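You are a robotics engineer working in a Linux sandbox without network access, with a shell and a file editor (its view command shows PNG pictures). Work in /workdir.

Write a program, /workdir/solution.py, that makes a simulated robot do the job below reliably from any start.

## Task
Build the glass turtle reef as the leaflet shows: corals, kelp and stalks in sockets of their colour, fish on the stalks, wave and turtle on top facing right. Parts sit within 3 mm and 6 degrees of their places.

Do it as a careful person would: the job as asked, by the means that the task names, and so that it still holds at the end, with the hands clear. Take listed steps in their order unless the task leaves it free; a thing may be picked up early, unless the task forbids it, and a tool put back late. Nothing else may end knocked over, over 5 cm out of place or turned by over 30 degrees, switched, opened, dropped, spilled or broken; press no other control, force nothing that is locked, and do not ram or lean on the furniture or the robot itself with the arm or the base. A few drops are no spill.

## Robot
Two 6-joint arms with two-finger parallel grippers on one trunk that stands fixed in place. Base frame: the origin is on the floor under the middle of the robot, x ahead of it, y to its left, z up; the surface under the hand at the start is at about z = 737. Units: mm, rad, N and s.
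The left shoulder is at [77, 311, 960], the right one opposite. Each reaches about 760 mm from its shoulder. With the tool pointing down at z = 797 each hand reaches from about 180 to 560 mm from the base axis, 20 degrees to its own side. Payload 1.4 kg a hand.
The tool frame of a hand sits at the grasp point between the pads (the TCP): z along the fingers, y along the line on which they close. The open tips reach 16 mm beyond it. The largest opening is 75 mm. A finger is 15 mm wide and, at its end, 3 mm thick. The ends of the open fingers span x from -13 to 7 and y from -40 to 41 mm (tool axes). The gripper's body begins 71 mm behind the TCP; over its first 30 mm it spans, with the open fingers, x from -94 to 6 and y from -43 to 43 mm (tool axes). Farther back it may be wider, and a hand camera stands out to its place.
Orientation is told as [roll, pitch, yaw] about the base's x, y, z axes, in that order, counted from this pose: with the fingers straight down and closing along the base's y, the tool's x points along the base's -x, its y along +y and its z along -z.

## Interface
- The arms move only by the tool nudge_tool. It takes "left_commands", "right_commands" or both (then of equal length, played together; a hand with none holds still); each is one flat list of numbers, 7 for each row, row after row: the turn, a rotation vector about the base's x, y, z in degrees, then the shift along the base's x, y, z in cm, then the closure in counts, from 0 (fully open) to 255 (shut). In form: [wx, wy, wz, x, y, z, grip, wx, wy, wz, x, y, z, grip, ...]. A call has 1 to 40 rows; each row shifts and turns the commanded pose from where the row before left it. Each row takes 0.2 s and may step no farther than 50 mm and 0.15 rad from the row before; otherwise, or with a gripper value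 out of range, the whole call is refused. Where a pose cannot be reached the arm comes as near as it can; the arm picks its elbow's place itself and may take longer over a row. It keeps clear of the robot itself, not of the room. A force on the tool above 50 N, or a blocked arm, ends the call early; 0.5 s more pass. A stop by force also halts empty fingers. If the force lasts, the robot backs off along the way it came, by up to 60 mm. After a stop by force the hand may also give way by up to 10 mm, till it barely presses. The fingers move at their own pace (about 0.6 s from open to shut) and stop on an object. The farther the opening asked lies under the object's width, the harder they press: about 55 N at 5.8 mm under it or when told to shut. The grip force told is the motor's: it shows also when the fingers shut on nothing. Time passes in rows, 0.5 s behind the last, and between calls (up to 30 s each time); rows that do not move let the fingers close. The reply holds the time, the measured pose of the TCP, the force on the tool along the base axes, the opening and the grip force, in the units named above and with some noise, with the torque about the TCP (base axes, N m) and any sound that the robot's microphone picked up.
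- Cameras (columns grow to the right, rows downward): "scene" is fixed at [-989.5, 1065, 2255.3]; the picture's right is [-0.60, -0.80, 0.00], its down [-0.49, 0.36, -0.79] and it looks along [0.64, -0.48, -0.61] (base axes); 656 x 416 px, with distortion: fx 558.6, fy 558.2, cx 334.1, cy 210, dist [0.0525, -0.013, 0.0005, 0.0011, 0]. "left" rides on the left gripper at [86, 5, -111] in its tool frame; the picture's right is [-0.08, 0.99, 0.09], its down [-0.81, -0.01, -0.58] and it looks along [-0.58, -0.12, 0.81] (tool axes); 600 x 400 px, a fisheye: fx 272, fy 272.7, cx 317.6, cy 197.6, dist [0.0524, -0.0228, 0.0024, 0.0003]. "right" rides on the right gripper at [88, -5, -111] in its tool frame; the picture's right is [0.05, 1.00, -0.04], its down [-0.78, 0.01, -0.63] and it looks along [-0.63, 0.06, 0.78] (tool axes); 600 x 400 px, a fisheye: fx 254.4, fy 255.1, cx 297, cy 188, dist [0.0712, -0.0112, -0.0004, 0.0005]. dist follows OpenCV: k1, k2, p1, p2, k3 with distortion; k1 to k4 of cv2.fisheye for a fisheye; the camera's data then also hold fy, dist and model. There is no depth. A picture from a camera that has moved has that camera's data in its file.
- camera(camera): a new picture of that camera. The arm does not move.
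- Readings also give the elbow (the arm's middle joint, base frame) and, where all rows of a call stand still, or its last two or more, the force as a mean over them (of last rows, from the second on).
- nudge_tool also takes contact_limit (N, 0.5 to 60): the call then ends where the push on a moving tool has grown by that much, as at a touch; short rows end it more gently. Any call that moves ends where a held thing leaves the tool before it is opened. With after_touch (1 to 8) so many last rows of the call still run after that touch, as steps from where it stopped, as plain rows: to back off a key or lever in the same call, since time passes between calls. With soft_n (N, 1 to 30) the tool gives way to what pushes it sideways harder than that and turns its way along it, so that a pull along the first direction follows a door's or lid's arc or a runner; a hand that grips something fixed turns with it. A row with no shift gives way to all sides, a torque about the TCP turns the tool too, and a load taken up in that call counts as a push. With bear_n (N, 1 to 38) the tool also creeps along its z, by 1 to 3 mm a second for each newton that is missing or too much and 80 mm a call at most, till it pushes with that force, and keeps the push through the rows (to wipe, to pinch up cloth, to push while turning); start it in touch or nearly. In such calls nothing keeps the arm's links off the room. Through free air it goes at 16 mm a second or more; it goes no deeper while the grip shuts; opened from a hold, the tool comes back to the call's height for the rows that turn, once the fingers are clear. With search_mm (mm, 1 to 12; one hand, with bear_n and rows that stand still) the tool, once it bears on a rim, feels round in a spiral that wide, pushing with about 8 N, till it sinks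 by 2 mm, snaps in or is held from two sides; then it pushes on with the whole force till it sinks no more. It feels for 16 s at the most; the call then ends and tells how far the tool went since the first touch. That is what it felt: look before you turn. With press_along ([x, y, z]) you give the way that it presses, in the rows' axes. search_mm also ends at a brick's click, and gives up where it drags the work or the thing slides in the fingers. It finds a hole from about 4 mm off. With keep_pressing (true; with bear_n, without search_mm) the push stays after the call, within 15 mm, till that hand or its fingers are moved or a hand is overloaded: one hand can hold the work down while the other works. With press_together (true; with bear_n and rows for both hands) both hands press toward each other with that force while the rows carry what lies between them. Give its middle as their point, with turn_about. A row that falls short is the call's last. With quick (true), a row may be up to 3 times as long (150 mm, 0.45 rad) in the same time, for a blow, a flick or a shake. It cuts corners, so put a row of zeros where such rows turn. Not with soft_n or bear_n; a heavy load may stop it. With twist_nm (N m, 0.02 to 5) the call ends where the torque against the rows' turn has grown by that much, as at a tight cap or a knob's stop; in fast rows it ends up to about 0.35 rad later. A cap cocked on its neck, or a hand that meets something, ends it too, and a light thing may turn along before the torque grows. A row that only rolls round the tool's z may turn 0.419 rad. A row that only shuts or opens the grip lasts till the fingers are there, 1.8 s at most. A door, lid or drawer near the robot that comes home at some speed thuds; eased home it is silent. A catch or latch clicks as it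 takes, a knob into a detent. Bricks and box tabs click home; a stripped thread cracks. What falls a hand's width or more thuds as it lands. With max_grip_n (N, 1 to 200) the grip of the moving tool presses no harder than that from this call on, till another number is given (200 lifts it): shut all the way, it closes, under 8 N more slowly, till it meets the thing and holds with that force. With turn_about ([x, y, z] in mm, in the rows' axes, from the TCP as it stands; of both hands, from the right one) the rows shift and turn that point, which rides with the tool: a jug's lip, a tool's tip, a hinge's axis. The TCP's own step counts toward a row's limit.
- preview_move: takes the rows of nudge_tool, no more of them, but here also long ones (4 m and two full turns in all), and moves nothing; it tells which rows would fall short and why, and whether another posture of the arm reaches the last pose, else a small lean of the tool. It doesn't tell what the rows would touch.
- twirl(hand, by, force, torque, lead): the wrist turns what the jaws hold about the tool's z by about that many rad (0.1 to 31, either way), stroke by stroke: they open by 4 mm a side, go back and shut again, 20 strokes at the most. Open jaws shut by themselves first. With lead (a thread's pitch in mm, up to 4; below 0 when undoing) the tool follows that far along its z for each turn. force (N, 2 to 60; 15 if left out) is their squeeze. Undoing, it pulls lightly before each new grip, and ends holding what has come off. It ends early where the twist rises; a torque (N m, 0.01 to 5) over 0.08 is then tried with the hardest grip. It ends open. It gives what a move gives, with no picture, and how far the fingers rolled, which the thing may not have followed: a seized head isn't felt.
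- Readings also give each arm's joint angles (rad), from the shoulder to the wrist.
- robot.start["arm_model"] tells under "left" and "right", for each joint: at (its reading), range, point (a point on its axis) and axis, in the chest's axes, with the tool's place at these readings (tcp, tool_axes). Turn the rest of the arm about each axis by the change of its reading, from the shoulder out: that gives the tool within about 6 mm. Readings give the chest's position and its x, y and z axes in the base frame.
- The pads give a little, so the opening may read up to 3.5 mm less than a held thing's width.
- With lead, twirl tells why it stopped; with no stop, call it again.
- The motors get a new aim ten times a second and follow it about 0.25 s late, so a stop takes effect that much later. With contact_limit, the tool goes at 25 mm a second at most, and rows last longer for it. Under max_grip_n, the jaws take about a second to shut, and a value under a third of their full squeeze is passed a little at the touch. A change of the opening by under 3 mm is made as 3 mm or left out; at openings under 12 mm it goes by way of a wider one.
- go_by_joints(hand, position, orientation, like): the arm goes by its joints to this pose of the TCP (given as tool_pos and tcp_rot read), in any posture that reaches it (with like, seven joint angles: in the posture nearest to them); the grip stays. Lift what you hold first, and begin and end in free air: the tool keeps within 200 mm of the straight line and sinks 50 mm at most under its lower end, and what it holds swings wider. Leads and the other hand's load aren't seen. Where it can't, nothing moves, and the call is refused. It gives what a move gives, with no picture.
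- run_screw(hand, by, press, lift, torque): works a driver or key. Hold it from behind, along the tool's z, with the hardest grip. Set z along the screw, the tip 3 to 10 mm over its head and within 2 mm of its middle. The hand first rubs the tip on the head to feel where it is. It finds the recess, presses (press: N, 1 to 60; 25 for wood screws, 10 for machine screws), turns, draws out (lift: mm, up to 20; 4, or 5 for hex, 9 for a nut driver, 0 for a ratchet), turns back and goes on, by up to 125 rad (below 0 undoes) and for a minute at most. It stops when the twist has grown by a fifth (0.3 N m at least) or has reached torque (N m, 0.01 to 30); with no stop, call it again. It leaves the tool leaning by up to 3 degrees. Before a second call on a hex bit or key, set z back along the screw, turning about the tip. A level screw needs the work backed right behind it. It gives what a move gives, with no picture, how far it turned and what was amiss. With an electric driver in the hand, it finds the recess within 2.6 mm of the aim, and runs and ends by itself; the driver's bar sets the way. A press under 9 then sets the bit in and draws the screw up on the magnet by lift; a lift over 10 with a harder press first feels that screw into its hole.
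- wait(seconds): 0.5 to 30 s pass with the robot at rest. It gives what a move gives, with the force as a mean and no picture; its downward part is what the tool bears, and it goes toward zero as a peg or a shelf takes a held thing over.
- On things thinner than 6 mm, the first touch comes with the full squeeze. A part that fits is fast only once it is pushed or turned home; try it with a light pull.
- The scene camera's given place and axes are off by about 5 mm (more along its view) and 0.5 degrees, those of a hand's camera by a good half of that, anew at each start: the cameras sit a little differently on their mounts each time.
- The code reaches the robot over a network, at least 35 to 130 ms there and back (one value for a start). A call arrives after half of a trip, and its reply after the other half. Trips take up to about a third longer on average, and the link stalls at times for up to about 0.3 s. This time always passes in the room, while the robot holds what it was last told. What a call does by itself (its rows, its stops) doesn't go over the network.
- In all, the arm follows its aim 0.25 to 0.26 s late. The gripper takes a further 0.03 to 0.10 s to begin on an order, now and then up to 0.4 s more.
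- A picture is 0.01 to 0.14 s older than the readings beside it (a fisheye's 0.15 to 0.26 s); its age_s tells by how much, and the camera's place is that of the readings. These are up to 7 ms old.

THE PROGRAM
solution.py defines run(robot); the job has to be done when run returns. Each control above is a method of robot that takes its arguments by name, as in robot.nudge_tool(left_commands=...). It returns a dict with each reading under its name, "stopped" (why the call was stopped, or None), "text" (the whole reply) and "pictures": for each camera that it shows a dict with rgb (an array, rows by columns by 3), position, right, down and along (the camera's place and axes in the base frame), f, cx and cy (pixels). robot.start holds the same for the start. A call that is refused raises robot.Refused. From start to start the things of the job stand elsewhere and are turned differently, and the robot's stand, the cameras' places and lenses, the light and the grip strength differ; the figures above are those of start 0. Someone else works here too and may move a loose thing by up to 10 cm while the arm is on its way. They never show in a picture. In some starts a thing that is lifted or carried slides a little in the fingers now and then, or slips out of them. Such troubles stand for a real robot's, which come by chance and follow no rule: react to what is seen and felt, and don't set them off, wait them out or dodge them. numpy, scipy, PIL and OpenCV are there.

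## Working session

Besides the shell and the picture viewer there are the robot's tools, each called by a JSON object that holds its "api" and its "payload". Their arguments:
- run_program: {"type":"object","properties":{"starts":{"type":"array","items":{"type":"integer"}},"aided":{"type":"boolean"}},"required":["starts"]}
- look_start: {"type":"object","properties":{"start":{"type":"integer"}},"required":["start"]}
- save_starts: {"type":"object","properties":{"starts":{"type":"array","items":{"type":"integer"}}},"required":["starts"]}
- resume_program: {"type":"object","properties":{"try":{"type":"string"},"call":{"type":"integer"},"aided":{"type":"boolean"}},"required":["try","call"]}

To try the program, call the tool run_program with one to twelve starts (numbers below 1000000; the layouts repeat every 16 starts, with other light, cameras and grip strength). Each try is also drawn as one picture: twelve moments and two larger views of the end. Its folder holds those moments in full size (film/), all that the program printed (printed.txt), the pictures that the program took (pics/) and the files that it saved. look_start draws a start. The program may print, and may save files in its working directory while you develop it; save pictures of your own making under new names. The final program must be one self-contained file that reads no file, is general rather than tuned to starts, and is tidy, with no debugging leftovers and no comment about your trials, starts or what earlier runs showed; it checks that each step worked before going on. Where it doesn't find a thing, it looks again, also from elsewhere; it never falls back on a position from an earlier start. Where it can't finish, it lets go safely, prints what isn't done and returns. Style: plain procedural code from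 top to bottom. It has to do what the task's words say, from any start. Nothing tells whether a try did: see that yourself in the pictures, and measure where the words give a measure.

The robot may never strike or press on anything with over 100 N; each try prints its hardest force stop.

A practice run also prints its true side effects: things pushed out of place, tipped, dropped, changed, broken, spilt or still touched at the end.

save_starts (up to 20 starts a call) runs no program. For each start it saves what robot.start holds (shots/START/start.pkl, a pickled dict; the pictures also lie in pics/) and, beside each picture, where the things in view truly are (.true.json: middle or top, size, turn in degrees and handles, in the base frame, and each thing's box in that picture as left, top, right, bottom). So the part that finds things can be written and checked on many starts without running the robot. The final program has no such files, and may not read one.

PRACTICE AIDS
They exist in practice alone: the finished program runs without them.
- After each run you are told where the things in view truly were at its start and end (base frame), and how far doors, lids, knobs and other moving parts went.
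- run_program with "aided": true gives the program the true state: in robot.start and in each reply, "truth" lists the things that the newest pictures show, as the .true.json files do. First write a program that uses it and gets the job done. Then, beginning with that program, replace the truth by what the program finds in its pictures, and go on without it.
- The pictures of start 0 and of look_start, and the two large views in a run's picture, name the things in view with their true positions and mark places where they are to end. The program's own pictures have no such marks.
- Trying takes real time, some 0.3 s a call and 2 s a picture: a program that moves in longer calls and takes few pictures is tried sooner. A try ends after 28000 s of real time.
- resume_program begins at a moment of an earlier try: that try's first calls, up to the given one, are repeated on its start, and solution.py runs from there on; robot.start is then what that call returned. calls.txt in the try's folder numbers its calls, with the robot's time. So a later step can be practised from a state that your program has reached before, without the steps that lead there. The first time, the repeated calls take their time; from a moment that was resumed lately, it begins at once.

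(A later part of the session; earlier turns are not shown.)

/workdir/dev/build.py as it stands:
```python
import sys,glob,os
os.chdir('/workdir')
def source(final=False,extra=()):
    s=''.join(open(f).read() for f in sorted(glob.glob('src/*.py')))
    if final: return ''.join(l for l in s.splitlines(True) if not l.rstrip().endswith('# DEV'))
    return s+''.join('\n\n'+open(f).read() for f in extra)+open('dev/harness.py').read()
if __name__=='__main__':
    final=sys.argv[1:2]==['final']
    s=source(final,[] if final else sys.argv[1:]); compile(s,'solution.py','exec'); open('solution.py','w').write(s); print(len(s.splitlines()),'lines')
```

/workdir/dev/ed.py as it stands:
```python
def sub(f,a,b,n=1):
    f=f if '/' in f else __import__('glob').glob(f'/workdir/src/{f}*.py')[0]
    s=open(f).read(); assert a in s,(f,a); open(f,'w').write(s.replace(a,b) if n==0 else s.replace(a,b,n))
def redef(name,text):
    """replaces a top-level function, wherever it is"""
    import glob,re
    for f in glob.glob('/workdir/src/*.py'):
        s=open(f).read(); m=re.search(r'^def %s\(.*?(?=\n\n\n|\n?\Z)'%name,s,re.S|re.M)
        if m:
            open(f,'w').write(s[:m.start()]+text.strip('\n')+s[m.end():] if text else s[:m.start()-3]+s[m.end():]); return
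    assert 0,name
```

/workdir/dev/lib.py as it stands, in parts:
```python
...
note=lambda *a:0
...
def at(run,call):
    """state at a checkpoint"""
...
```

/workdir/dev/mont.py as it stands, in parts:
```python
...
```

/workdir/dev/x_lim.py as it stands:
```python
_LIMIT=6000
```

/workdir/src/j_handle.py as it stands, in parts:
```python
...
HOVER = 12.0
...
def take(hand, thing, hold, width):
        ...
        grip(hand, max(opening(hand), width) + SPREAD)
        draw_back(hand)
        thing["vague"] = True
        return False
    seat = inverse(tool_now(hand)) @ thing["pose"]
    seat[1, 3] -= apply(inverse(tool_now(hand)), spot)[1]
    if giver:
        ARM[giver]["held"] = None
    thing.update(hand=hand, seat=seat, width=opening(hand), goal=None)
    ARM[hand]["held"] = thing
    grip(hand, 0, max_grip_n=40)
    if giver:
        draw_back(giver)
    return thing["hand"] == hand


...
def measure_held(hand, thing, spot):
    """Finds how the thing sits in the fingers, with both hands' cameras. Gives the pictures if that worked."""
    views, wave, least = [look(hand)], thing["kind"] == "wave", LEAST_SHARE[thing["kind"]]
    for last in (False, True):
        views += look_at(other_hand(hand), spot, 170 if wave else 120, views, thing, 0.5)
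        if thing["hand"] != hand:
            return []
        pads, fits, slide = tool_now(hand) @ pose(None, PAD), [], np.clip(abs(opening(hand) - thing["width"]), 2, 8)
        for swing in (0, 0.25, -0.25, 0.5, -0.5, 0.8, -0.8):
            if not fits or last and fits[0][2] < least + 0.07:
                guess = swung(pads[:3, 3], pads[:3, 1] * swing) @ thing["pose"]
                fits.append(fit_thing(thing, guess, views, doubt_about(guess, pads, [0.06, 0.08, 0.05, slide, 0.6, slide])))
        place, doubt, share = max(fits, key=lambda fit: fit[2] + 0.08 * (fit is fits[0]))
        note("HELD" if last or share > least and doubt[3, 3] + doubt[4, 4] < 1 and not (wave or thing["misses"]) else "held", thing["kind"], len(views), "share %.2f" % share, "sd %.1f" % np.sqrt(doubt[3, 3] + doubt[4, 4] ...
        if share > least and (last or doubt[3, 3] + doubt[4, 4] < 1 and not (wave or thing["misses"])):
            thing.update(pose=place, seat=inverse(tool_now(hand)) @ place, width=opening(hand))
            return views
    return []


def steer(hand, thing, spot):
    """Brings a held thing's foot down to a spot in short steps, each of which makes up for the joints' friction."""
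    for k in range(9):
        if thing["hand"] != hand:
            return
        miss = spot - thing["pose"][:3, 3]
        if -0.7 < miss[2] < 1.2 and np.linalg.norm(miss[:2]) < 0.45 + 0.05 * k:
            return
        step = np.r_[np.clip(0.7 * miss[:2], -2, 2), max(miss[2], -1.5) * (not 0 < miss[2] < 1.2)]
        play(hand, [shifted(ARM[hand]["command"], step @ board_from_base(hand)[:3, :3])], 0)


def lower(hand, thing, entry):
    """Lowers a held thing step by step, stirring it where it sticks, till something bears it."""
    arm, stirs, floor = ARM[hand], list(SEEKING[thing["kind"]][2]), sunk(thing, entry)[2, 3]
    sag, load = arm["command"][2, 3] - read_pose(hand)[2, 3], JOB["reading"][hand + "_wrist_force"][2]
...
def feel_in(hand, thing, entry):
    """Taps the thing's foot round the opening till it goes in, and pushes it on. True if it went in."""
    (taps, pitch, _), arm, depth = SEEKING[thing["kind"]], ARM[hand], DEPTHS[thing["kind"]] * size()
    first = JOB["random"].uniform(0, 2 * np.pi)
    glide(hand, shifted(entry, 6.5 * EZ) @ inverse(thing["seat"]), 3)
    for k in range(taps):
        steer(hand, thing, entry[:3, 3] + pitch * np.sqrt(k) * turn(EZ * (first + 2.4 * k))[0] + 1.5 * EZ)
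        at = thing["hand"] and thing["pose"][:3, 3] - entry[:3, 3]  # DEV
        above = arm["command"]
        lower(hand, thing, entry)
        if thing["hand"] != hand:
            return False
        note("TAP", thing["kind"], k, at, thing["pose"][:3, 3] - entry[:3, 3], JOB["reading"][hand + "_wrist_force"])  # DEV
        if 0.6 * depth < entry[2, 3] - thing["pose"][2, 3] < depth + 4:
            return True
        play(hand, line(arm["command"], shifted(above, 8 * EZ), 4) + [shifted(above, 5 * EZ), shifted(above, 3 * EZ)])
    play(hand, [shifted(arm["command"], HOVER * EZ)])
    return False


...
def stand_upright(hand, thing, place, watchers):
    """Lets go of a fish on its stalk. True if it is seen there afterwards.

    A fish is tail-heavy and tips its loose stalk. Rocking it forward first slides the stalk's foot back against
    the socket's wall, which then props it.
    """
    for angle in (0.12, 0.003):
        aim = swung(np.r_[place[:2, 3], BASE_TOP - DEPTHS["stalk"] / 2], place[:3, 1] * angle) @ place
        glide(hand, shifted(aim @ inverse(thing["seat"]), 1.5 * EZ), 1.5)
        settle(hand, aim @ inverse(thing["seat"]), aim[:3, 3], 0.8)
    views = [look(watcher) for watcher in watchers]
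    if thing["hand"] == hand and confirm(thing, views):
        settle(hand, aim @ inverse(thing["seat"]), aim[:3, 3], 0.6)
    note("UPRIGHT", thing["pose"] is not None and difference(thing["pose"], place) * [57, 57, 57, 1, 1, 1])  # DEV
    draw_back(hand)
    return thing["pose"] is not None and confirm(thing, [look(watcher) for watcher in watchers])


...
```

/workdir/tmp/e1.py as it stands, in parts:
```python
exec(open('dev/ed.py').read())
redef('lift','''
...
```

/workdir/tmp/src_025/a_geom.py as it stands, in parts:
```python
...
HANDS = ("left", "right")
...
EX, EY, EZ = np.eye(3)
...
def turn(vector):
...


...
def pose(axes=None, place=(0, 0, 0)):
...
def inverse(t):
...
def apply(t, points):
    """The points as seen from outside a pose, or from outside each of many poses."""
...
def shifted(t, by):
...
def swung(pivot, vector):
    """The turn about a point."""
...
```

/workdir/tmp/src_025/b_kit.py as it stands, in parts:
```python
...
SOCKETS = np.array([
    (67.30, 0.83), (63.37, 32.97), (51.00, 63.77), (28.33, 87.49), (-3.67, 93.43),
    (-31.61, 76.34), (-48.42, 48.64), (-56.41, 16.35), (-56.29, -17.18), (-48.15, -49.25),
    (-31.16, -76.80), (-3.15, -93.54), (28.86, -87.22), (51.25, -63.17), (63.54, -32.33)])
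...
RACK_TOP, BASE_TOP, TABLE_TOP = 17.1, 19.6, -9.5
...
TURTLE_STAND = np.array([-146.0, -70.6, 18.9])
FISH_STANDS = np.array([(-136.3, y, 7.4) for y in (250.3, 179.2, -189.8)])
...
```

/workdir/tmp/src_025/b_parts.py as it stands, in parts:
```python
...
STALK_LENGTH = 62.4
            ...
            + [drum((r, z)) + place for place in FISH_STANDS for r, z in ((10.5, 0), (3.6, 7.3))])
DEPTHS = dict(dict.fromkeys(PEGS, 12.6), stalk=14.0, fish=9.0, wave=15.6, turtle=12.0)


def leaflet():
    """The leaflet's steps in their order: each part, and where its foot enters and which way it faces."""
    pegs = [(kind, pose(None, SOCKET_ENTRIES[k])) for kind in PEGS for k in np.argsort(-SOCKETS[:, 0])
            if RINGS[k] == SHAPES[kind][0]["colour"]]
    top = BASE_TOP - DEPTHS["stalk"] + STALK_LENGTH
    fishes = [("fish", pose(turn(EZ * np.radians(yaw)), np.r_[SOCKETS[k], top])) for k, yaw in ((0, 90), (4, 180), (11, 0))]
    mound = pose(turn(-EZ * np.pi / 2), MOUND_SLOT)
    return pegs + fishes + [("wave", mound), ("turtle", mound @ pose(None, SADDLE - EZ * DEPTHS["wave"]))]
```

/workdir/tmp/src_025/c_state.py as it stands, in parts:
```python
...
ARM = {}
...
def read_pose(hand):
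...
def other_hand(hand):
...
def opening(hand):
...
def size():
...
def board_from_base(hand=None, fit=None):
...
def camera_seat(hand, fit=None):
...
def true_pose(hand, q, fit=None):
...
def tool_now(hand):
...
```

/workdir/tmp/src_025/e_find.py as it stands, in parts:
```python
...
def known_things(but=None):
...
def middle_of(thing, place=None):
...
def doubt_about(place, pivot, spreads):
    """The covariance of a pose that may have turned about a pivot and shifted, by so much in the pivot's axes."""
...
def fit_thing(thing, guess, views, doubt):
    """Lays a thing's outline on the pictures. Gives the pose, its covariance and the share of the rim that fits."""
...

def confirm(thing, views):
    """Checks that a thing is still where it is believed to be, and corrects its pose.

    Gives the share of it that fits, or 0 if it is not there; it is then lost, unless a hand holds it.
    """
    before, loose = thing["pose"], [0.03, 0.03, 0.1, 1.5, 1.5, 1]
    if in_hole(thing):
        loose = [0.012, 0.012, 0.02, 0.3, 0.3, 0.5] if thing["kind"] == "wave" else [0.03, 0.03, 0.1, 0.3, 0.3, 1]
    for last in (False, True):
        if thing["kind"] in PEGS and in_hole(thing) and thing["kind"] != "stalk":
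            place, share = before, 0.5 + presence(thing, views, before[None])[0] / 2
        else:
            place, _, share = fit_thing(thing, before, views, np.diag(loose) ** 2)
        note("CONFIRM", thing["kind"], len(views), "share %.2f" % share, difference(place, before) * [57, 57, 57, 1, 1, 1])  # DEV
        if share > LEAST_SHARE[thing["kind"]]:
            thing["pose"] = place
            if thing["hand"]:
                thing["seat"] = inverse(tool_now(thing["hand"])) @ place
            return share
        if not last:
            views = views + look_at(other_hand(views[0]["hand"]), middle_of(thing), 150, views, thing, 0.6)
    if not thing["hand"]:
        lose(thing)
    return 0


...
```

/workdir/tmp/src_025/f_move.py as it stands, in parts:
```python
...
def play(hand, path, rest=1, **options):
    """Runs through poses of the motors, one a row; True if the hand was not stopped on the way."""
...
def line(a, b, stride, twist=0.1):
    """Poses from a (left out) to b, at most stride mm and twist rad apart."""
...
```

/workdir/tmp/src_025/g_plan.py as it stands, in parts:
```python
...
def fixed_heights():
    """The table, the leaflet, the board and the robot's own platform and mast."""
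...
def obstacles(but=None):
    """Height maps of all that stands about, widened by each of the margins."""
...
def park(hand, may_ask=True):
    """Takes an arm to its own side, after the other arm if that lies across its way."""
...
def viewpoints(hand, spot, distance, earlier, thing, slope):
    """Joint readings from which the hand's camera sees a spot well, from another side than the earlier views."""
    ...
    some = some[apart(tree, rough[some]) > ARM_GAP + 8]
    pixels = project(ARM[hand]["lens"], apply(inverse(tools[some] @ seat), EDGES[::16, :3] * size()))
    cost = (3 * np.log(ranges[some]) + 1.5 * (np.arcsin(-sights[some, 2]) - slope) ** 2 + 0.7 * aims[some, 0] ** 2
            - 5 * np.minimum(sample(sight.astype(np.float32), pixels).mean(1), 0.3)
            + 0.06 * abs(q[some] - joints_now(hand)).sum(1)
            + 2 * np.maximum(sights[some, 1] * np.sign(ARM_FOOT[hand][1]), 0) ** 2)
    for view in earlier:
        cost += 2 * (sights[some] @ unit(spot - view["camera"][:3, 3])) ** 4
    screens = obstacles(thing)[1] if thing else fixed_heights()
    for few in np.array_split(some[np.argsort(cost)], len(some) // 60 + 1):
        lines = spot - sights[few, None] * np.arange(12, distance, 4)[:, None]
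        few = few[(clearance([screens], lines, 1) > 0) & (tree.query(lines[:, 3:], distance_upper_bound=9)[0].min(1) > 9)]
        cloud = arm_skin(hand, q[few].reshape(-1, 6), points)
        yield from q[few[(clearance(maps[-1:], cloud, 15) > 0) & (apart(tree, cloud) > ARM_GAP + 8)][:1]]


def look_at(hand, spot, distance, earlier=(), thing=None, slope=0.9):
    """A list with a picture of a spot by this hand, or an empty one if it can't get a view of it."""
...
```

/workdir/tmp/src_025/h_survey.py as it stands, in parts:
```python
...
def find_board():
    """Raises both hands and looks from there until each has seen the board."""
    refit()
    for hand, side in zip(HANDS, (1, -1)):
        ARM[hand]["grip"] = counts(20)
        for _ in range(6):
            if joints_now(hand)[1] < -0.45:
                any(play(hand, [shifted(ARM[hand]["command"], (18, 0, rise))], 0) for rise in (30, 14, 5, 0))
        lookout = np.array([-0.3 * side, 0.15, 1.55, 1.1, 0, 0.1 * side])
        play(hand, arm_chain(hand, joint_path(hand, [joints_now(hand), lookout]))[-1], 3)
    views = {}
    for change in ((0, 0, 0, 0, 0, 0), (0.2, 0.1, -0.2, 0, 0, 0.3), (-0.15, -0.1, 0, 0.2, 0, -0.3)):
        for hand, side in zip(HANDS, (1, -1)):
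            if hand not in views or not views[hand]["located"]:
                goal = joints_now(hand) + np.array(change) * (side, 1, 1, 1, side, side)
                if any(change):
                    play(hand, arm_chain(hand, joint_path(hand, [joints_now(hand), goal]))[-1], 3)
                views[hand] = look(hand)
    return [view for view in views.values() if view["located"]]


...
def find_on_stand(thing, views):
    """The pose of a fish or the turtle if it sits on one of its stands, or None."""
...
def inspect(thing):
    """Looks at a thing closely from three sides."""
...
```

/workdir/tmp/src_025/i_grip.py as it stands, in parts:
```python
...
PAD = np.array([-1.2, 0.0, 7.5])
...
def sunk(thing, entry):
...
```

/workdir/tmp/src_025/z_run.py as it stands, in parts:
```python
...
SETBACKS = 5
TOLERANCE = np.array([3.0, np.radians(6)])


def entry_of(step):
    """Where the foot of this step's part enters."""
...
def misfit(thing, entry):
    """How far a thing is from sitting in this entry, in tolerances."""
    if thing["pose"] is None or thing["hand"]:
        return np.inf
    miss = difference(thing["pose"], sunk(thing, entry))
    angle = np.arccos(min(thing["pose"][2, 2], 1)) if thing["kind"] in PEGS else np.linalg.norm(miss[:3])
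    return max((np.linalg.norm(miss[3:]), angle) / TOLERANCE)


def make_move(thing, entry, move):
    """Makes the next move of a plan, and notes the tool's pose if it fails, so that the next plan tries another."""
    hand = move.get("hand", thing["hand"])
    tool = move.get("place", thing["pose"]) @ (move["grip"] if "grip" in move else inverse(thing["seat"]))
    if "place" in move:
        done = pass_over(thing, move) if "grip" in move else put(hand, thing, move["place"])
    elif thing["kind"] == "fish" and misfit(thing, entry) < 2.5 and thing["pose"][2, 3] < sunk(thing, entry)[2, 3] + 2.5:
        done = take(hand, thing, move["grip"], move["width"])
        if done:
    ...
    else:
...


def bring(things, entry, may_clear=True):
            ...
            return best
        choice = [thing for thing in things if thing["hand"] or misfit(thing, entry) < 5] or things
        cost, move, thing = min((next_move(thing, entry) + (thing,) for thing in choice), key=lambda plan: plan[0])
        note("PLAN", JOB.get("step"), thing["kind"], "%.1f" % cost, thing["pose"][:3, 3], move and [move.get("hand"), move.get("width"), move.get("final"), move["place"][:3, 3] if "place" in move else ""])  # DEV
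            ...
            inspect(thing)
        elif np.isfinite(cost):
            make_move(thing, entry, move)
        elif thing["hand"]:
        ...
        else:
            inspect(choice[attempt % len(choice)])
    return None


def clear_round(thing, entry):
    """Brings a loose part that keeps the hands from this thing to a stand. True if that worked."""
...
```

```bash
cd /workdir && grep -E " move " runs/025_*/notes.txt | grep -E "\{" | sed 's/runs.025_start//; s/notes.txt://' | cut -c1-330 | head -24; sed -n '/^\[884\] HELD/,/^\[899\]/p' runs/025_start170/notes.txt | cut -c1-120
```

```text
161/[718]  move left 2 at [ -5.64 -86.84  77.97] lag [ 1.41 -1.55 -1.04] 0.6 F [-0.1, 0.7, 2.6] gap 13.9 31.2  {'left hand out of reach, approached as far as the arm can': "row 1 (row 1: the arm can't take that pose from this posture; short by 4.0 mm and 0.0 rad)"}
164/[796]  move left 2 at [ -4.07 -90.55  79.23] lag [12.43 -1.37 -2.64] 1.9 F [-2.1, 0.2, 3.0] gap 13.8 39.0  {'left hand out of reach, approached as far as the arm can': 'row 1 (row 1: joint 4 at its end (1 is at the shoulder); short by 3.0 mm and 0.0 rad)'}
165/[1596]  move right 2 at [59.2   1.56 82.09] lag [ 2.23  3.63 -5.26] 1.5 F [-1.6, -0.8, 6.2] gap 33.0 38.3  {'right hand out of reach, approached as far as the arm can': 'row 1 (row 1: joint 4 at its end (1 is at the shoulder); short by 5.0 mm and 0.0 rad)'}
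166/[363]  move right 8 at [26.48 84.91 65.95] lag [  4.77   7.76 -18.99] 2.1 F [-0.3, -0.7, 0.3] gap 16.0 34.0  {'right hand out of reach, approached as far as the arm can': 'row 1 (row 1: the arm would meet the other arm; short by 4.0 mm and 0.0 rad)'}
166/[404]  move right 5 at [28.83 84.8  69.57] lag [  1.69   3.   -10.22] 0.4 F [0.2, 0.1, 1.1] gap 16.0 34.1  {'right hand out of reach, approached as far as the arm can': 'row 2 (row 2: the arm would meet the other arm; short by 3.0 mm and 0.0 rad)'}
168/[158]  move left 1 at [-62.42  23.84  53.37] lag [ 2.66 -4.53  1.66] 0.8 F [-0.9, -0.1, -0.4] gap 20.9 40.3  {'left hand out of reach, approached as far as the arm can': "row 1 (row 1: the arm can't take that pose from this posture; short by 3.0 mm and 0.0 rad)"}
168/[160]  move left 1 at [-61.22  23.27  52.67] lag [ 2.7  -3.21 -0.17] 0.4 F [1.4, 0.6, -0.6] gap 20.9 39.9  {'left hand out of reach, approached as far as the arm can': "row 1 (row 1: the arm can't take that pose from this posture; short by 5.0 mm and 0.0 rad)"}
168/[163]  move left 1 at [-60.6   22.06  53.56] lag [ 5.01 -5.04 -2.27] 0.2 F [-0.3, 0.7, 0.7] gap 20.9 40.2  {'left hand out of reach, approached as far as the arm can': "row 1 (row 1: the arm can't take that pose from this posture; short by 5.0 mm and 0.0 rad)"}
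168/[166]  move left 1 at [-59.74  20.75  52.13] lag [ 3.6  -2.59 -0.97] 0.2 F [0.3, 0.2, 1.6] gap 20.9 39.9  {'left hand out of reach, approached as far as the arm can': "row 1 (row 1: the arm can't take that pose from this posture; short by 4.0 mm and 0.0 rad)"}
169/[224]  move right 40 at [-140.35  -50.22  343.62] lag [ 244.81 -337.47  -23.31] 13.4 F [0.3, -0.2, -1.3] gap 30.6 0.1  {'right hand out of reach, approached as far as the arm can': 'row 14 (row 14: the arm would meet the other arm; short by 11.0 mm and 0.017 rad)'}
170/[653]  move right 2 at [62.35  2.38 84.29] lag [ 2.25  7.37 -7.8 ] 1.7 F [2.5, -0.3, 2.0] gap 34.9 38.9  {'right hand out of reach, approached as far as the arm can': 'row 1 (row 1: the arm is stretched; short by 6.0 mm and 0.0 rad)'}
170/[683]  move right 2 at [63.37 -1.24 88.53] lag [ 1.35  7.6  -5.98] 0.9 F [0.5, -0.8, 1.9] gap 35.2 40.2  {'right hand out of reach, approached as far as the arm can': 'row 1 (row 1: the arm is stretched; short by 4.0 mm and 0.0 rad)'}
170/[1170]  move right 2 at [62.76  1.15 83.7 ] lag [ 1.65  9.01 -2.27] 1.5 F [-2.1, -2.3, 1.5] gap 35.2 39.0  {'right hand out of reach, approached as far as the arm can': 'row 1 (row 1: the arm is stretched; short by 4.0 mm and 0.0 rad)'}
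171/[2]  move right 1 at [-230.21 -313.24  117.82] lag [16.8  0.2 28.5] 0.1 F [-1.1, 1.0, -1.0] gap 19.6 0.1  {'right hand out of reach, approached as far as the arm can': "row 1 (row 1: the arm would meet the robot's body; short by 32.0 mm and 0.0 rad)"}
171/[3]  move right 1 at [-230.21 -313.24  117.82] lag [18.  0. 14.] 0.0 F [-0.5, -0.3, -1.4] gap 19.6 0.0  {'right hand out of reach, approached as far as the arm can': "row 1 (row 1: the arm would meet the robot's body; short by 23.0 mm and 0.0 rad)"}
[884] HELD fish 3 share 0.91 sd 0.7 [ 4.29 -2.29 -0.75  3.75  1.21  2.08]
[884] CONFIRM stalk 3 share 0.92 [-2.02  3.62 -0.18  0.02 -0.18  0.15]
[885]  move left 6 at [73.34  4.92 99.84] lag [-1.36 -1.27 -0.35] 2.4 F [-4.4, 1.1, 24.2] gap 34.9 39.1  
[886]  move left 1 at [73.59  4.27 99.31] lag [-2.64 -1.22 -1.22] 2.3 F [-4.1, 1.5, 24.8] gap 34.9 38.5  
[887]  move left 1 at [73.8   3.78 98.76] lag [-3.99 -0.52 -2.1 ] 2.4 F [-3.0, 0.9, 25.5] gap 34.9 38.2  
[888]  move left 1 at [73.62  2.5  97.5 ] lag [-5.45  0.89 -2.27] 2.4 F [-2.8, 0.9, 24.8] gap 34.9 38.4  
[889]  move left 1 at [73.91  2.05 97.48] lag [-7.49  2.09 -3.64] 2.7 F [-2.8, 0.6, 24.9] gap 34.9 38.2  
[890]  move left 1 at [73.99  1.86 97.21] lag [-9.61  3.66 -4.71] 3.1 F [-1.7, 0.3, 24.2] gap 34.9 38.0  
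[891]  move left 1 at [73.73  1.69 96.22] lag [-12.05   4.27  -5.08] 3.5 F [-2.1, 0.1, 25.0] gap 34.9 38.3  
[892]  move left 1 at [72.9   2.14 95.47] lag [-13.39   5.52  -5.74] 3.8 F [-1.4, 0.6, 24.3] gap 34.9 37.6  
[893]  move left 1 at [72.41  2.42 95.34] lag [-14.48   6.92  -7.02] 4.1 F [-1.3, 0.7, 24.1] gap 34.9 38.3  
[894]  move left 1 at [71.99  2.94 94.4 ] lag [-15.51   7.67  -7.49] 4.4 F [-1.5, 0.3, 24.2] gap 34.9 38.4  
[895]  move left 3 at [71.65  3.12 91.94] lag [-15.21   7.37  -8.09] 4.3 F [-1.3, 0.0, 23.4] gap 34.9 38.9  
[896]  move left 3 at [71.77  3.15 89.29] lag [-15.11   7.77  -8.49] 4.3 F [-4.0, 1.8, 24.7] gap 34.9 38.2  
[897]  move left 4 at [72.37  2.8  87.94] lag [-15.81   8.07 -11.59] 4.4 F [-2.9, 0.9, 26.9] gap 34.9 39.1  
[898]  move left 4 at [42.31  9.   44.28] lag [14.79  2.47 24.61] 5.7 F [-4.2, 1.4, 0.2] gap 5.1 0.1 stopped in row 4 (l
[898] TAP fish 0 [ 1.54 -1.5   2.16] [-31.52   5.   -49.34] [-4.2, 1.4, 0.2]
[899]  move left 16 at [51.75 14.84 83.85] lag [ 5.99 -3.23  4.91] 1.4 F [2.1, -0.7, -0.4] gap 0.0 18.7  
```

```bash
cd /workdir && grep -h " TAP " runs/025_*/notes.txt runs/02[34]_*/notes.txt | python3 -c "
import sys,re
for l in sys.stdin:
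    m=re.findall(r'\[([^\]]*)\]',l)
    try: a=[float(x) for x in m[1].split()]
    except: continue
    if a[2]>3 or abs(a[0])+abs(a[1])>4.5: print(l.strip())
"; sed -n '/^def travel/,/^def viewpoints/p' src/g_plan.py
```

```text
[716] TAP fish 0 [ 0.74 -1.    3.55] [ 1.1  -1.15 -8.74] [1.7, -2.9, 5.0]
[362] TAP sponge 0 [-0.36 -1.09 16.66] [-0.58 -0.82 15.45] [-0.1, 0.0, 0.1]
[376] TAP sponge 1 [-0.68 -0.84 15.45] [-1.25 -1.42 10.42] [-1.7, -1.1, 0.5]
[389] TAP sponge 2 [-1.1   0.51 22.47] [-1.15  0.42 20.57] [0.4, 0.4, 0.9]
[403] TAP sponge 3 [ 1.26 -0.58 22.77] [ 1.66 -0.95 19.07] [-0.4, -0.3, 0.4]
[416] TAP sponge 4 [-1.99 -2.41 10.96] [-1.58 -1.29  9.96] [0.6, -0.2, 0.8]
[246] TAP staghorn 0 [ 1.52 -1.43  5.04] [ -0.36  -0.14 -12.1 ] [-0.6, 0.4, 6.2]
[811] TAP fish 0 [ 1.57  1.59 10.31] [2.56 0.95 8.66] [0.4, 0.6, 10.4]
[825] TAP fish 1 [ 1.71 -1.84  3.34] [ 5.68 -3.49 -0.05] [-2.6, -0.5, 23.6]
[979] TAP fish 0 [ 0.78  1.47 13.1 ] [ 5.47  2.52 10.06] [-0.2, 0.2, 10.0]
[993] TAP fish 1 [ 0.59  1.53 10.63] [3.89 2.82 8.15] [-1.7, -0.5, 11.7]
[1004] TAP fish 2 [1.95 1.05 8.35] [2.58 1.17 7.49] [-2.0, 0.9, 11.5]
[1079] TAP fish 0 [ 7.06  0.67 10.43] [ 8.84 -3.37 -5.36] [-1.2, -1.1, 12.1]
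def travel(hand, goal, rest=3, may_park=True):
    """Takes an arm to these joint readings; the other arm makes way if it has to. True if it got there."""
    there = arm_skin(hand, np.linspace(joints_now(hand), goal, 6)[1:], hand_skin(60, load_skin(hand)))
    if may_park and apart(arm_tree(other_hand(hand)), there).min() < 45:
        park(other_hand(hand))
    path = route(hand, goal, obstacles())
    if path is None and may_park and park(other_hand(hand)):
        path = route(hand, goal, obstacles())
    if path is None or not play(hand, path, rest):
        return False
    lag = difference(path[-1], read_pose(hand))
    if np.linalg.norm(lag[3:]) < 10 and np.linalg.norm(lag[:3]) < 0.045:
        return True
    ARM[hand]["command"] = read_pose(hand)
    return play(hand, line(read_pose(hand), path[-1], 10), rest)


def park(hand, may_ask=True):
    """Takes an arm to its own side, after the other arm if that lies across its way."""
    goal = np.array([0.7 if hand == "left" else -0.7, -0.2, 1.7, 1.1, 0, 0])
    return travel(hand, goal, 0, False) or may_ask and park(other_hand(hand), False) and park(hand, False)


def viewpoints(hand, spot, distance, earlier, thing, slope):
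```

```bash
cd /workdir && cat > tmp/e.py <<'E'
exec(open('dev/ed.py').read())
sub('e_find','''def confirm(thing, views):''','''def on_stalk(thing):
    return (thing["kind"] == "fish" and not thing["hand"] and thing["pose"][2, 2] > 0.9
            and abs(thing["pose"][2, 3] / size() - STALK_TOP + DEPTHS["fish"]) < 3)


def fit_on_stalk(fish, views):
    """Fits a fish that sits loosely on a loose stalk. It rests either level or tipped toward its tail."""
    socket = min(SOCKETS * size(), key=lambda socket: np.linalg.norm(socket - fish["pose"][:2, 3]))
    axes, fits = turn(EZ * np.arctan2(fish["pose"][1, 0], fish["pose"][0, 0])), []
    foot, top = (pose(axes, np.r_[socket, z * size()]) for z in (STALK_PIVOT, STALK_TOP))
    guesses = [top @ pose(turn(-EY * tip), -8 * tip * EX) @ pose(None, -EZ * DEPTHS["fish"] * size()) for tip in (0, 0.135)]
    for guess in guesses if len(views) > 1 else [fish["pose"]]:
        doubt = doubt_about(guess, foot, [0.015, 0.025, 0, 0.4, 0.4, 0.6]) + doubt_about(guess, top, [0.02, 0.03, 0.15, 0, 0, 0])
        fits.append(fit_thing(fish, guess, views, doubt))
    return fits[-int(np.mean([fit[0][2, 0] for fit in fits]) > 0.082)]


def confirm(thing, views):''')
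sub('e_find','''        else:
            place, _, share = fit_thing(thing, before, views, np.diag(loose) ** 2)''','''        elif on_stalk(thing):
            place, _, share = fit_on_stalk(thing, views)
        else:
            place, _, share = fit_thing(thing, before, views, np.diag(loose) ** 2)''')
sub('b_parts','''turtle=12.0)
''','''turtle=12.0)
STALK_TOP, STALK_PIVOT = BASE_TOP - DEPTHS["stalk"] + STALK_LENGTH, BASE_TOP - DEPTHS["stalk"] / 2
''')
sub('b_parts','''    top = BASE_TOP - DEPTHS["stalk"] + STALK_LENGTH
''','')
sub('b_parts','np.r_[SOCKETS[k], top])) for','np.r_[SOCKETS[k], STALK_TOP]))\n              for')
sub('j_handle','BASE_TOP - DEPTHS["stalk"] / 2]','STALK_PIVOT]')
sub('j_handle','''    for angle in (0.12, 0.003):
        aim = swung(np.r_[place[:2, 3], STALK_PIVOT], place[:3, 1] * angle) @ place
''','''    for angle in (0.12, 0.003):
        aim = swung(np.r_[place[:2, 3], STALK_PIVOT], place[:3, 1] * angle) @ place @ pose(turn(EY * 0.01))
''')
redef('steer','''def steer(hand, thing, spot):
    """Brings a held thing's foot down to a spot in short steps, each of which makes up for the joints' friction.

    False if something keeps it from there.
    """
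    for k in range(9):
        if thing["hand"] != hand:
            return False
        miss = spot - thing["pose"][:3, 3]
        if -0.7 < miss[2] < 1.2 and np.linalg.norm(miss[:2]) < 0.45 + 0.05 * k:
            return True
        step = np.r_[np.clip(0.7 * miss[:2], -2, 2), max(miss[2], -1.5) * (not 0 < miss[2] < 1.2)]
        play(hand, [shifted(ARM[hand]["command"], step @ board_from_base(hand)[:3, :3])], 0)
    return thing["hand"] == hand and np.linalg.norm(spot - thing["pose"][:3, 3]) < 5
''')
sub('j_handle','''        steer(hand, thing, entry[:3, 3] + pitch * np.sqrt(k) * turn(EZ * (first + 2.4 * k))[0] + 1.5 * EZ)
''','''        if not steer(hand, thing, entry[:3, 3] + pitch * np.sqrt(k) * turn(EZ * (first + 2.4 * k))[0] + 1.5 * EZ):
            break
''')
sub('j_handle','''    play(hand, [shifted(arm["command"], HOVER * EZ)])
''','''    play(hand, line(arm["command"], shifted(read_pose(hand), HOVER * EZ), 10))
''')
sub('j_handle','width=opening(hand), goal=None)','width=opening(hand), goal=None, misses=0)')
sub('j_handle','''        pads, fits, slide = tool_now(hand) @ pose(None, PAD), [], np.clip(abs(opening(hand) - thing["width"]), 2, 8)
''','''        pads, fits, slide = tool_now(hand) @ pose(None, PAD), [], np.clip(abs(opening(hand) - thing["width"]), 2, 8)
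        spreads = [0.06, 0.035 if thing["kind"] == "fish" else 0.08, 0.05, slide, 0.6, slide]
''')
sub('j_handle','doubt_about(guess, pads, [0.06, 0.08, 0.05, slide, 0.6, slide])','doubt_about(guess, pads, spreads)')
sub('g_plan','''    screens = obstacles(thing)[1] if thing else fixed_heights()
''','''    if thing and thing["kind"] == "fish" and thing["pose"] is not None:
        cost += (sights[some] @ thing["pose"][:3, 0]) ** 2
    screens = obstacles(thing)[1] if thing else fixed_heights()
''')
sub('g_plan','lines = spot - sights[few, None] * np.arange(12, distance, 4)[:, None]','lines = spot - sights[few, None] * np.linspace(12, ranges[few], 50).T[..., None]')
sub('z_run','''    return max((np.linalg.norm(miss[3:]), angle) / TOLERANCE)
''','''    lean = -miss[3:] @ entry[:3, 0] if on_stalk(thing) else 0
    return max(np.linalg.norm(miss[3:]) / MOST_SHIFT, angle / MOST_TURN, lean / MOST_LEAN)
''')
sub('z_run','''TOLERANCE = np.array([3.0, np.radians(6)])
''','''MOST_SHIFT, MOST_TURN = 3.0, np.radians(6)
MOST_LEAN = 2.2  # a stalk that leans farther toward its fish's tail creeps over
''')
sub('z_run','''    elif thing["kind"] == "fish" and misfit(thing, entry) < 2.5 and thing["pose"][2, 3] < sunk(thing, entry)[2, 3] + 2.5:''','''    elif on_stalk(thing) and misfit(thing, entry) < 3.2:''')
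sub('z_run','''        choice = [thing for thing in things if thing["hand"] or misfit(thing, entry) < 5] or things
''','''        choice = [thing for thing in things if thing["hand"] or np.linalg.norm((thing["pose"] - entry)[:3, 3]) < 20] or things
''')
sub('z_run','''        elif np.isfinite(cost):
''','''        elif np.isfinite(cost) and not (thing["hand"] and thing["misses"] > 5):
''')
sub('z_run','''        else:
            inspect(choice[attempt % len(choice)])
''','''        else:
            inspect(choice[attempt % len(choice)])
            if attempt > 2:
                break
''')
sub('z_run','''    for hand, side in zip(HANDS, (1, -1)):
        park(other_hand(hand))
        for spot in ((0, 80 * side, 50), (60, 0, 60), (-20, 20 * side, 90)):
            views += look_at(hand, spot, 200, views[-1:], slope=0.7)
    for thing in known_things()[::-1]:
        step = thing["goal"]
        if views and step not in vouched and confirm(thing, views) and misfit(thing, entry_of(step)) > 0.9:
''','''    for hand, side in zip(HANDS, (1, -1)):
        park(other_hand(hand))
        views += look_at(hand, (-20, 20 * side, 90), 200, slope=0.7)
        for fish in filter(on_stalk, known_things()):
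            if fish["pose"][1, 3] * side > -20:
                views += look_at(hand, middle_of(fish), 170, views[-1:], fish, 0.6)
    for thing in known_things()[::-1]:
        step = thing["goal"]
        if views and step not in vouched and confirm(thing, views) and misfit(thing, entry_of(step)) > 0.8:
''')
E
python3 tmp/e.py && python3 dev/build.py dev/x_lim.py; sed -n '1,/^def inspect/p' src/h_survey.py; sed -n '/^def find_things/,/^def /p' src/*.py | head -30
```

```text
2144 lines


# ---------------------------------------------------------------- the first look round


def find_board():
    """Raises both hands and looks from there until each has seen the board."""
    refit()
    for hand, side in zip(HANDS, (1, -1)):
        ARM[hand]["grip"] = counts(20)
        for _ in range(6):
            if joints_now(hand)[1] < -0.45:
                any(play(hand, [shifted(ARM[hand]["command"], (18, 0, rise))], 0) for rise in (30, 14, 5, 0))
        lookout = np.array([-0.3 * side, 0.15, 1.55, 1.1, 0, 0.1 * side])
        play(hand, arm_chain(hand, joint_path(hand, [joints_now(hand), lookout]))[-1], 3)
    views = {}
    for change in ((0, 0, 0, 0, 0, 0), (0.2, 0.1, -0.2, 0, 0, 0.3), (-0.15, -0.1, 0, 0.2, 0, -0.3)):
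        for hand, side in zip(HANDS, (1, -1)):
            if hand not in views or not views[hand]["located"]:
                goal = joints_now(hand) + np.array(change) * (side, 1, 1, 1, side, side)
                if any(change):
                    play(hand, arm_chain(hand, joint_path(hand, [joints_now(hand), goal]))[-1], 3)
                views[hand] = look(hand)
    return [view for view in views.values() if view["located"]]


def look_round(views):
    """Each hand looks at its rack and at the front of the mat from several sides."""
    for hand, side in zip(HANDS, (1, -1)):
        park(other_hand(hand))
        own = []
        for spot, gap in (((0, 200 * side, 20), 60), ((-40, 200 * side, 20), 25), ((0, 0, 20), 45),
                          ((-170, 80 + 40 * side, 20), 15), ((-170, 20 + 60 * side, 20), 35)):
            ARM[hand]["grip"] = counts(gap)
            own += look_at(hand, spot, 270, own[-1:])
        if own:
            seat_camera(hand, own)
        views += [view for view in own if view["located"]]
    for view in views:
        view["camera"] = pose(view["camera"][:3, :3], view["camera"][:3, 3] * size() / view["size"])
    return views


def find_on_stand(thing, views):
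    """The pose of a fish or the turtle if it sits on one of its stands, or None."""
    stands = dict(fish=FISH_STANDS, turtle=[TURTLE_STAND - EZ * DEPTHS["turtle"]]).get(thing["kind"], [])
    for home in (pose(turn(-EZ * np.pi / 2), stand * size()) for stand in stands):
        if all(np.linalg.norm((other["pose"] - home)[:3, 3]) > 15 for other in known_things()):
            place, _, share = fit_thing(thing, home, views, np.diag([0.01, 0.01, 0.3, 1, 1, 0.3]) ** 2)
            note("home", thing["kind"], "%.2f" % share, difference(place, home) * [57, 57, 57, 1, 1, 1])  # DEV
            if share > 0.5:
                return place
    return None


def find_things(views):
    """Looks for each missing part where the kit keeps it, and else all over the table."""
    find_pegs(views)
    for thing in JOB["things"][::-1]:
        if thing["pose"] is None:
            thing["pose"] = find_on_stand(thing, views)
        if thing["pose"] is None:
            thing.update(pose=search_thing(thing, views)[0], vague=True)


def inspect(thing):
def find_things(views):
    """Looks for each missing part where the kit keeps it, and else all over the table."""
    find_pegs(views)
    for thing in JOB["things"][::-1]:
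        if thing["pose"] is None:
            thing["pose"] = find_on_stand(thing, views)
        if thing["pose"] is None:
            thing.update(pose=search_thing(thing, views)[0], vague=True)


def inspect(thing):
```

```bash
cd /workdir && cat > tmp/e.py <<'E'
exec(open('dev/ed.py').read())
redef('find_on_stand','''def find_on_stand(thing, views):
    """The pose of a fish or the turtle if it sits on one of its stands or, once it was lost, on the reef; or None."""
    stands = dict(fish=FISH_STANDS + EZ * DEPTHS["fish"], turtle=[TURTLE_STAND]).get(thing["kind"], [])
    seats, doubt = [(stand, [-90]) for stand in stands], np.diag([0.01, 0.01, 0.3, 1, 1, 0.3]) ** 2
    if seats and thing["spot"] is not None:
        seats += [(entry[:3, 3], range(0, 360, 30)) for kind, entry in leaflet() if kind == thing["kind"]]
    for entry, yaws in seats:
        foot = (entry - EZ * DEPTHS[thing["kind"]]) * size()
        if all(np.linalg.norm(other["pose"][:3, 3] - foot) > 15 for other in known_things()):
            fits = (fit_thing(thing, pose(turn(EZ * np.radians(yaw)), foot), views, doubt) for yaw in yaws)
            place, _, share = max(fits, key=lambda fit: fit[2])
            note("home", thing["kind"], "%.2f" % share, place[:3, 3])  # DEV
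            if share > 0.5:
                return place
    return None
''')
E
python3 tmp/e.py && python3 dev/build.py dev/x_lim.py && export OMP_NUM_THREADS=1 && export P='
def FITS(t,place,views):
    t["hand"]=None; t["pose"]=place; s=confirm(t,views); yield t["pose"],misfit(t,shifted(place,EZ*9*size()))
    lose(t); p=find_on_stand(t,views)
    if p is not None: yield p,0
' && python3 dev/t_pitch.py runs/026_start161 runs/026_start169 && cat > tmp/b.py <<'E'
exec(open('dev/lib.py').read())
at('025_start169',917)
for t in filter(on_stalk,known_things()):
    for h in HANDS:
        for q in islice(viewpoints(h,middle_of(t),170,[],t,.6),2): print(t['goal'],h,apply(inverse(t['pose']),(true_pose(h,q)@camera_seat(h))[:3,3]))
E
python3 tmp/b.py
```

```text
2149 lines
T 11 4 161 214   7/44 126/15  | p-11.8 r 1.5 x-2.7 z 0.2 s1.99 | p  0.1 r-0.2 x-3.5 z 0.3 s0.00
T 10 4 161 339   4/20 113/33  | p-10.7 r-0.7 x-2.9 z 0.4 s1.80 | p -0.3 r-0.2 x-3.6 z 0.1 s0.00
T  2 2 161 369   5/37 149/31  | p -2.5 r-0.4 x-1.7 z 0.4 s0.77 | p -0.0 r-0.1 x-1.9 z 0.2 s0.00
T  0 0 161 399   2/37 127/13  | p -1.3 r-0.4 x-0.7 z-0.1 s0.37 | p -0.2 r 0.2 x-0.9 z-0.1 s0.00
T  2 2 161 428   3/29 123/28  | p -2.5 r-1.4 x-1.2 z 0.1 s0.56 | p -0.2 r 0.1 x-1.4 z 0.0 s0.00
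T  1 1 161 574  93/25 173/54  | p -0.6 r-0.3 x-0.9 z-0.1 s0.40 | p -0.2 r 0.1 x-1.0 z-0.1 s0.00
T  9 2 169 247  13/66  93/36  | p -8.7 r-0.7 x-1.1 z 0.2 s1.47 | p -1.1 r-0.3 x-2.5 z-0.0 s0.00
T  2 2 169 440   2/48  98/25  | p -1.4 r-0.1 x-1.7 z-0.2 s0.77 | p -0.3 r-0.1 x-1.8 z-0.2 s0.00
T  6 2 169 468   7/61  90/32  | p -6.3 r 0.4 x-0.9 z-0.3 s1.12 | p -1.0 r 0.1 x-1.8 z-0.3 s0.00
T  5 1 169 501  81/61  65/21  | p -6.3 r 0.8 x-0.7 z-0.1 s1.09 | p -1.1 r-0.4 x-1.4 z 0.1 s0.00
T  0 0 169 535  80/63  76/22  | p -1.7 r-0.4 x-0.0 z-0.6 s0.41 | p -1.0 r-0.2 x-0.1 z-0.6 s0.00
17 left [-21.26 116.72 136.3 ]
17 left [ 72.73  85.33 144.5 ]
17 right [   0.11 -119.16  135.51]
17 right [  32.78 -136.    108.75]
15 left [ 85.82  90.16 127.78]
15 left [ 80.44 101.62 135.88]
15 right [-119.46   54.07  128.53]
15 right [-133.2    59.2   104.58]
None left [  10.51 -113.43  141.5 ]
None left [ -54.33 -119.67  121.57]
None right [ 69.02 135.08 103.  ]
None right [ 86.57 166.91  56.47]
```

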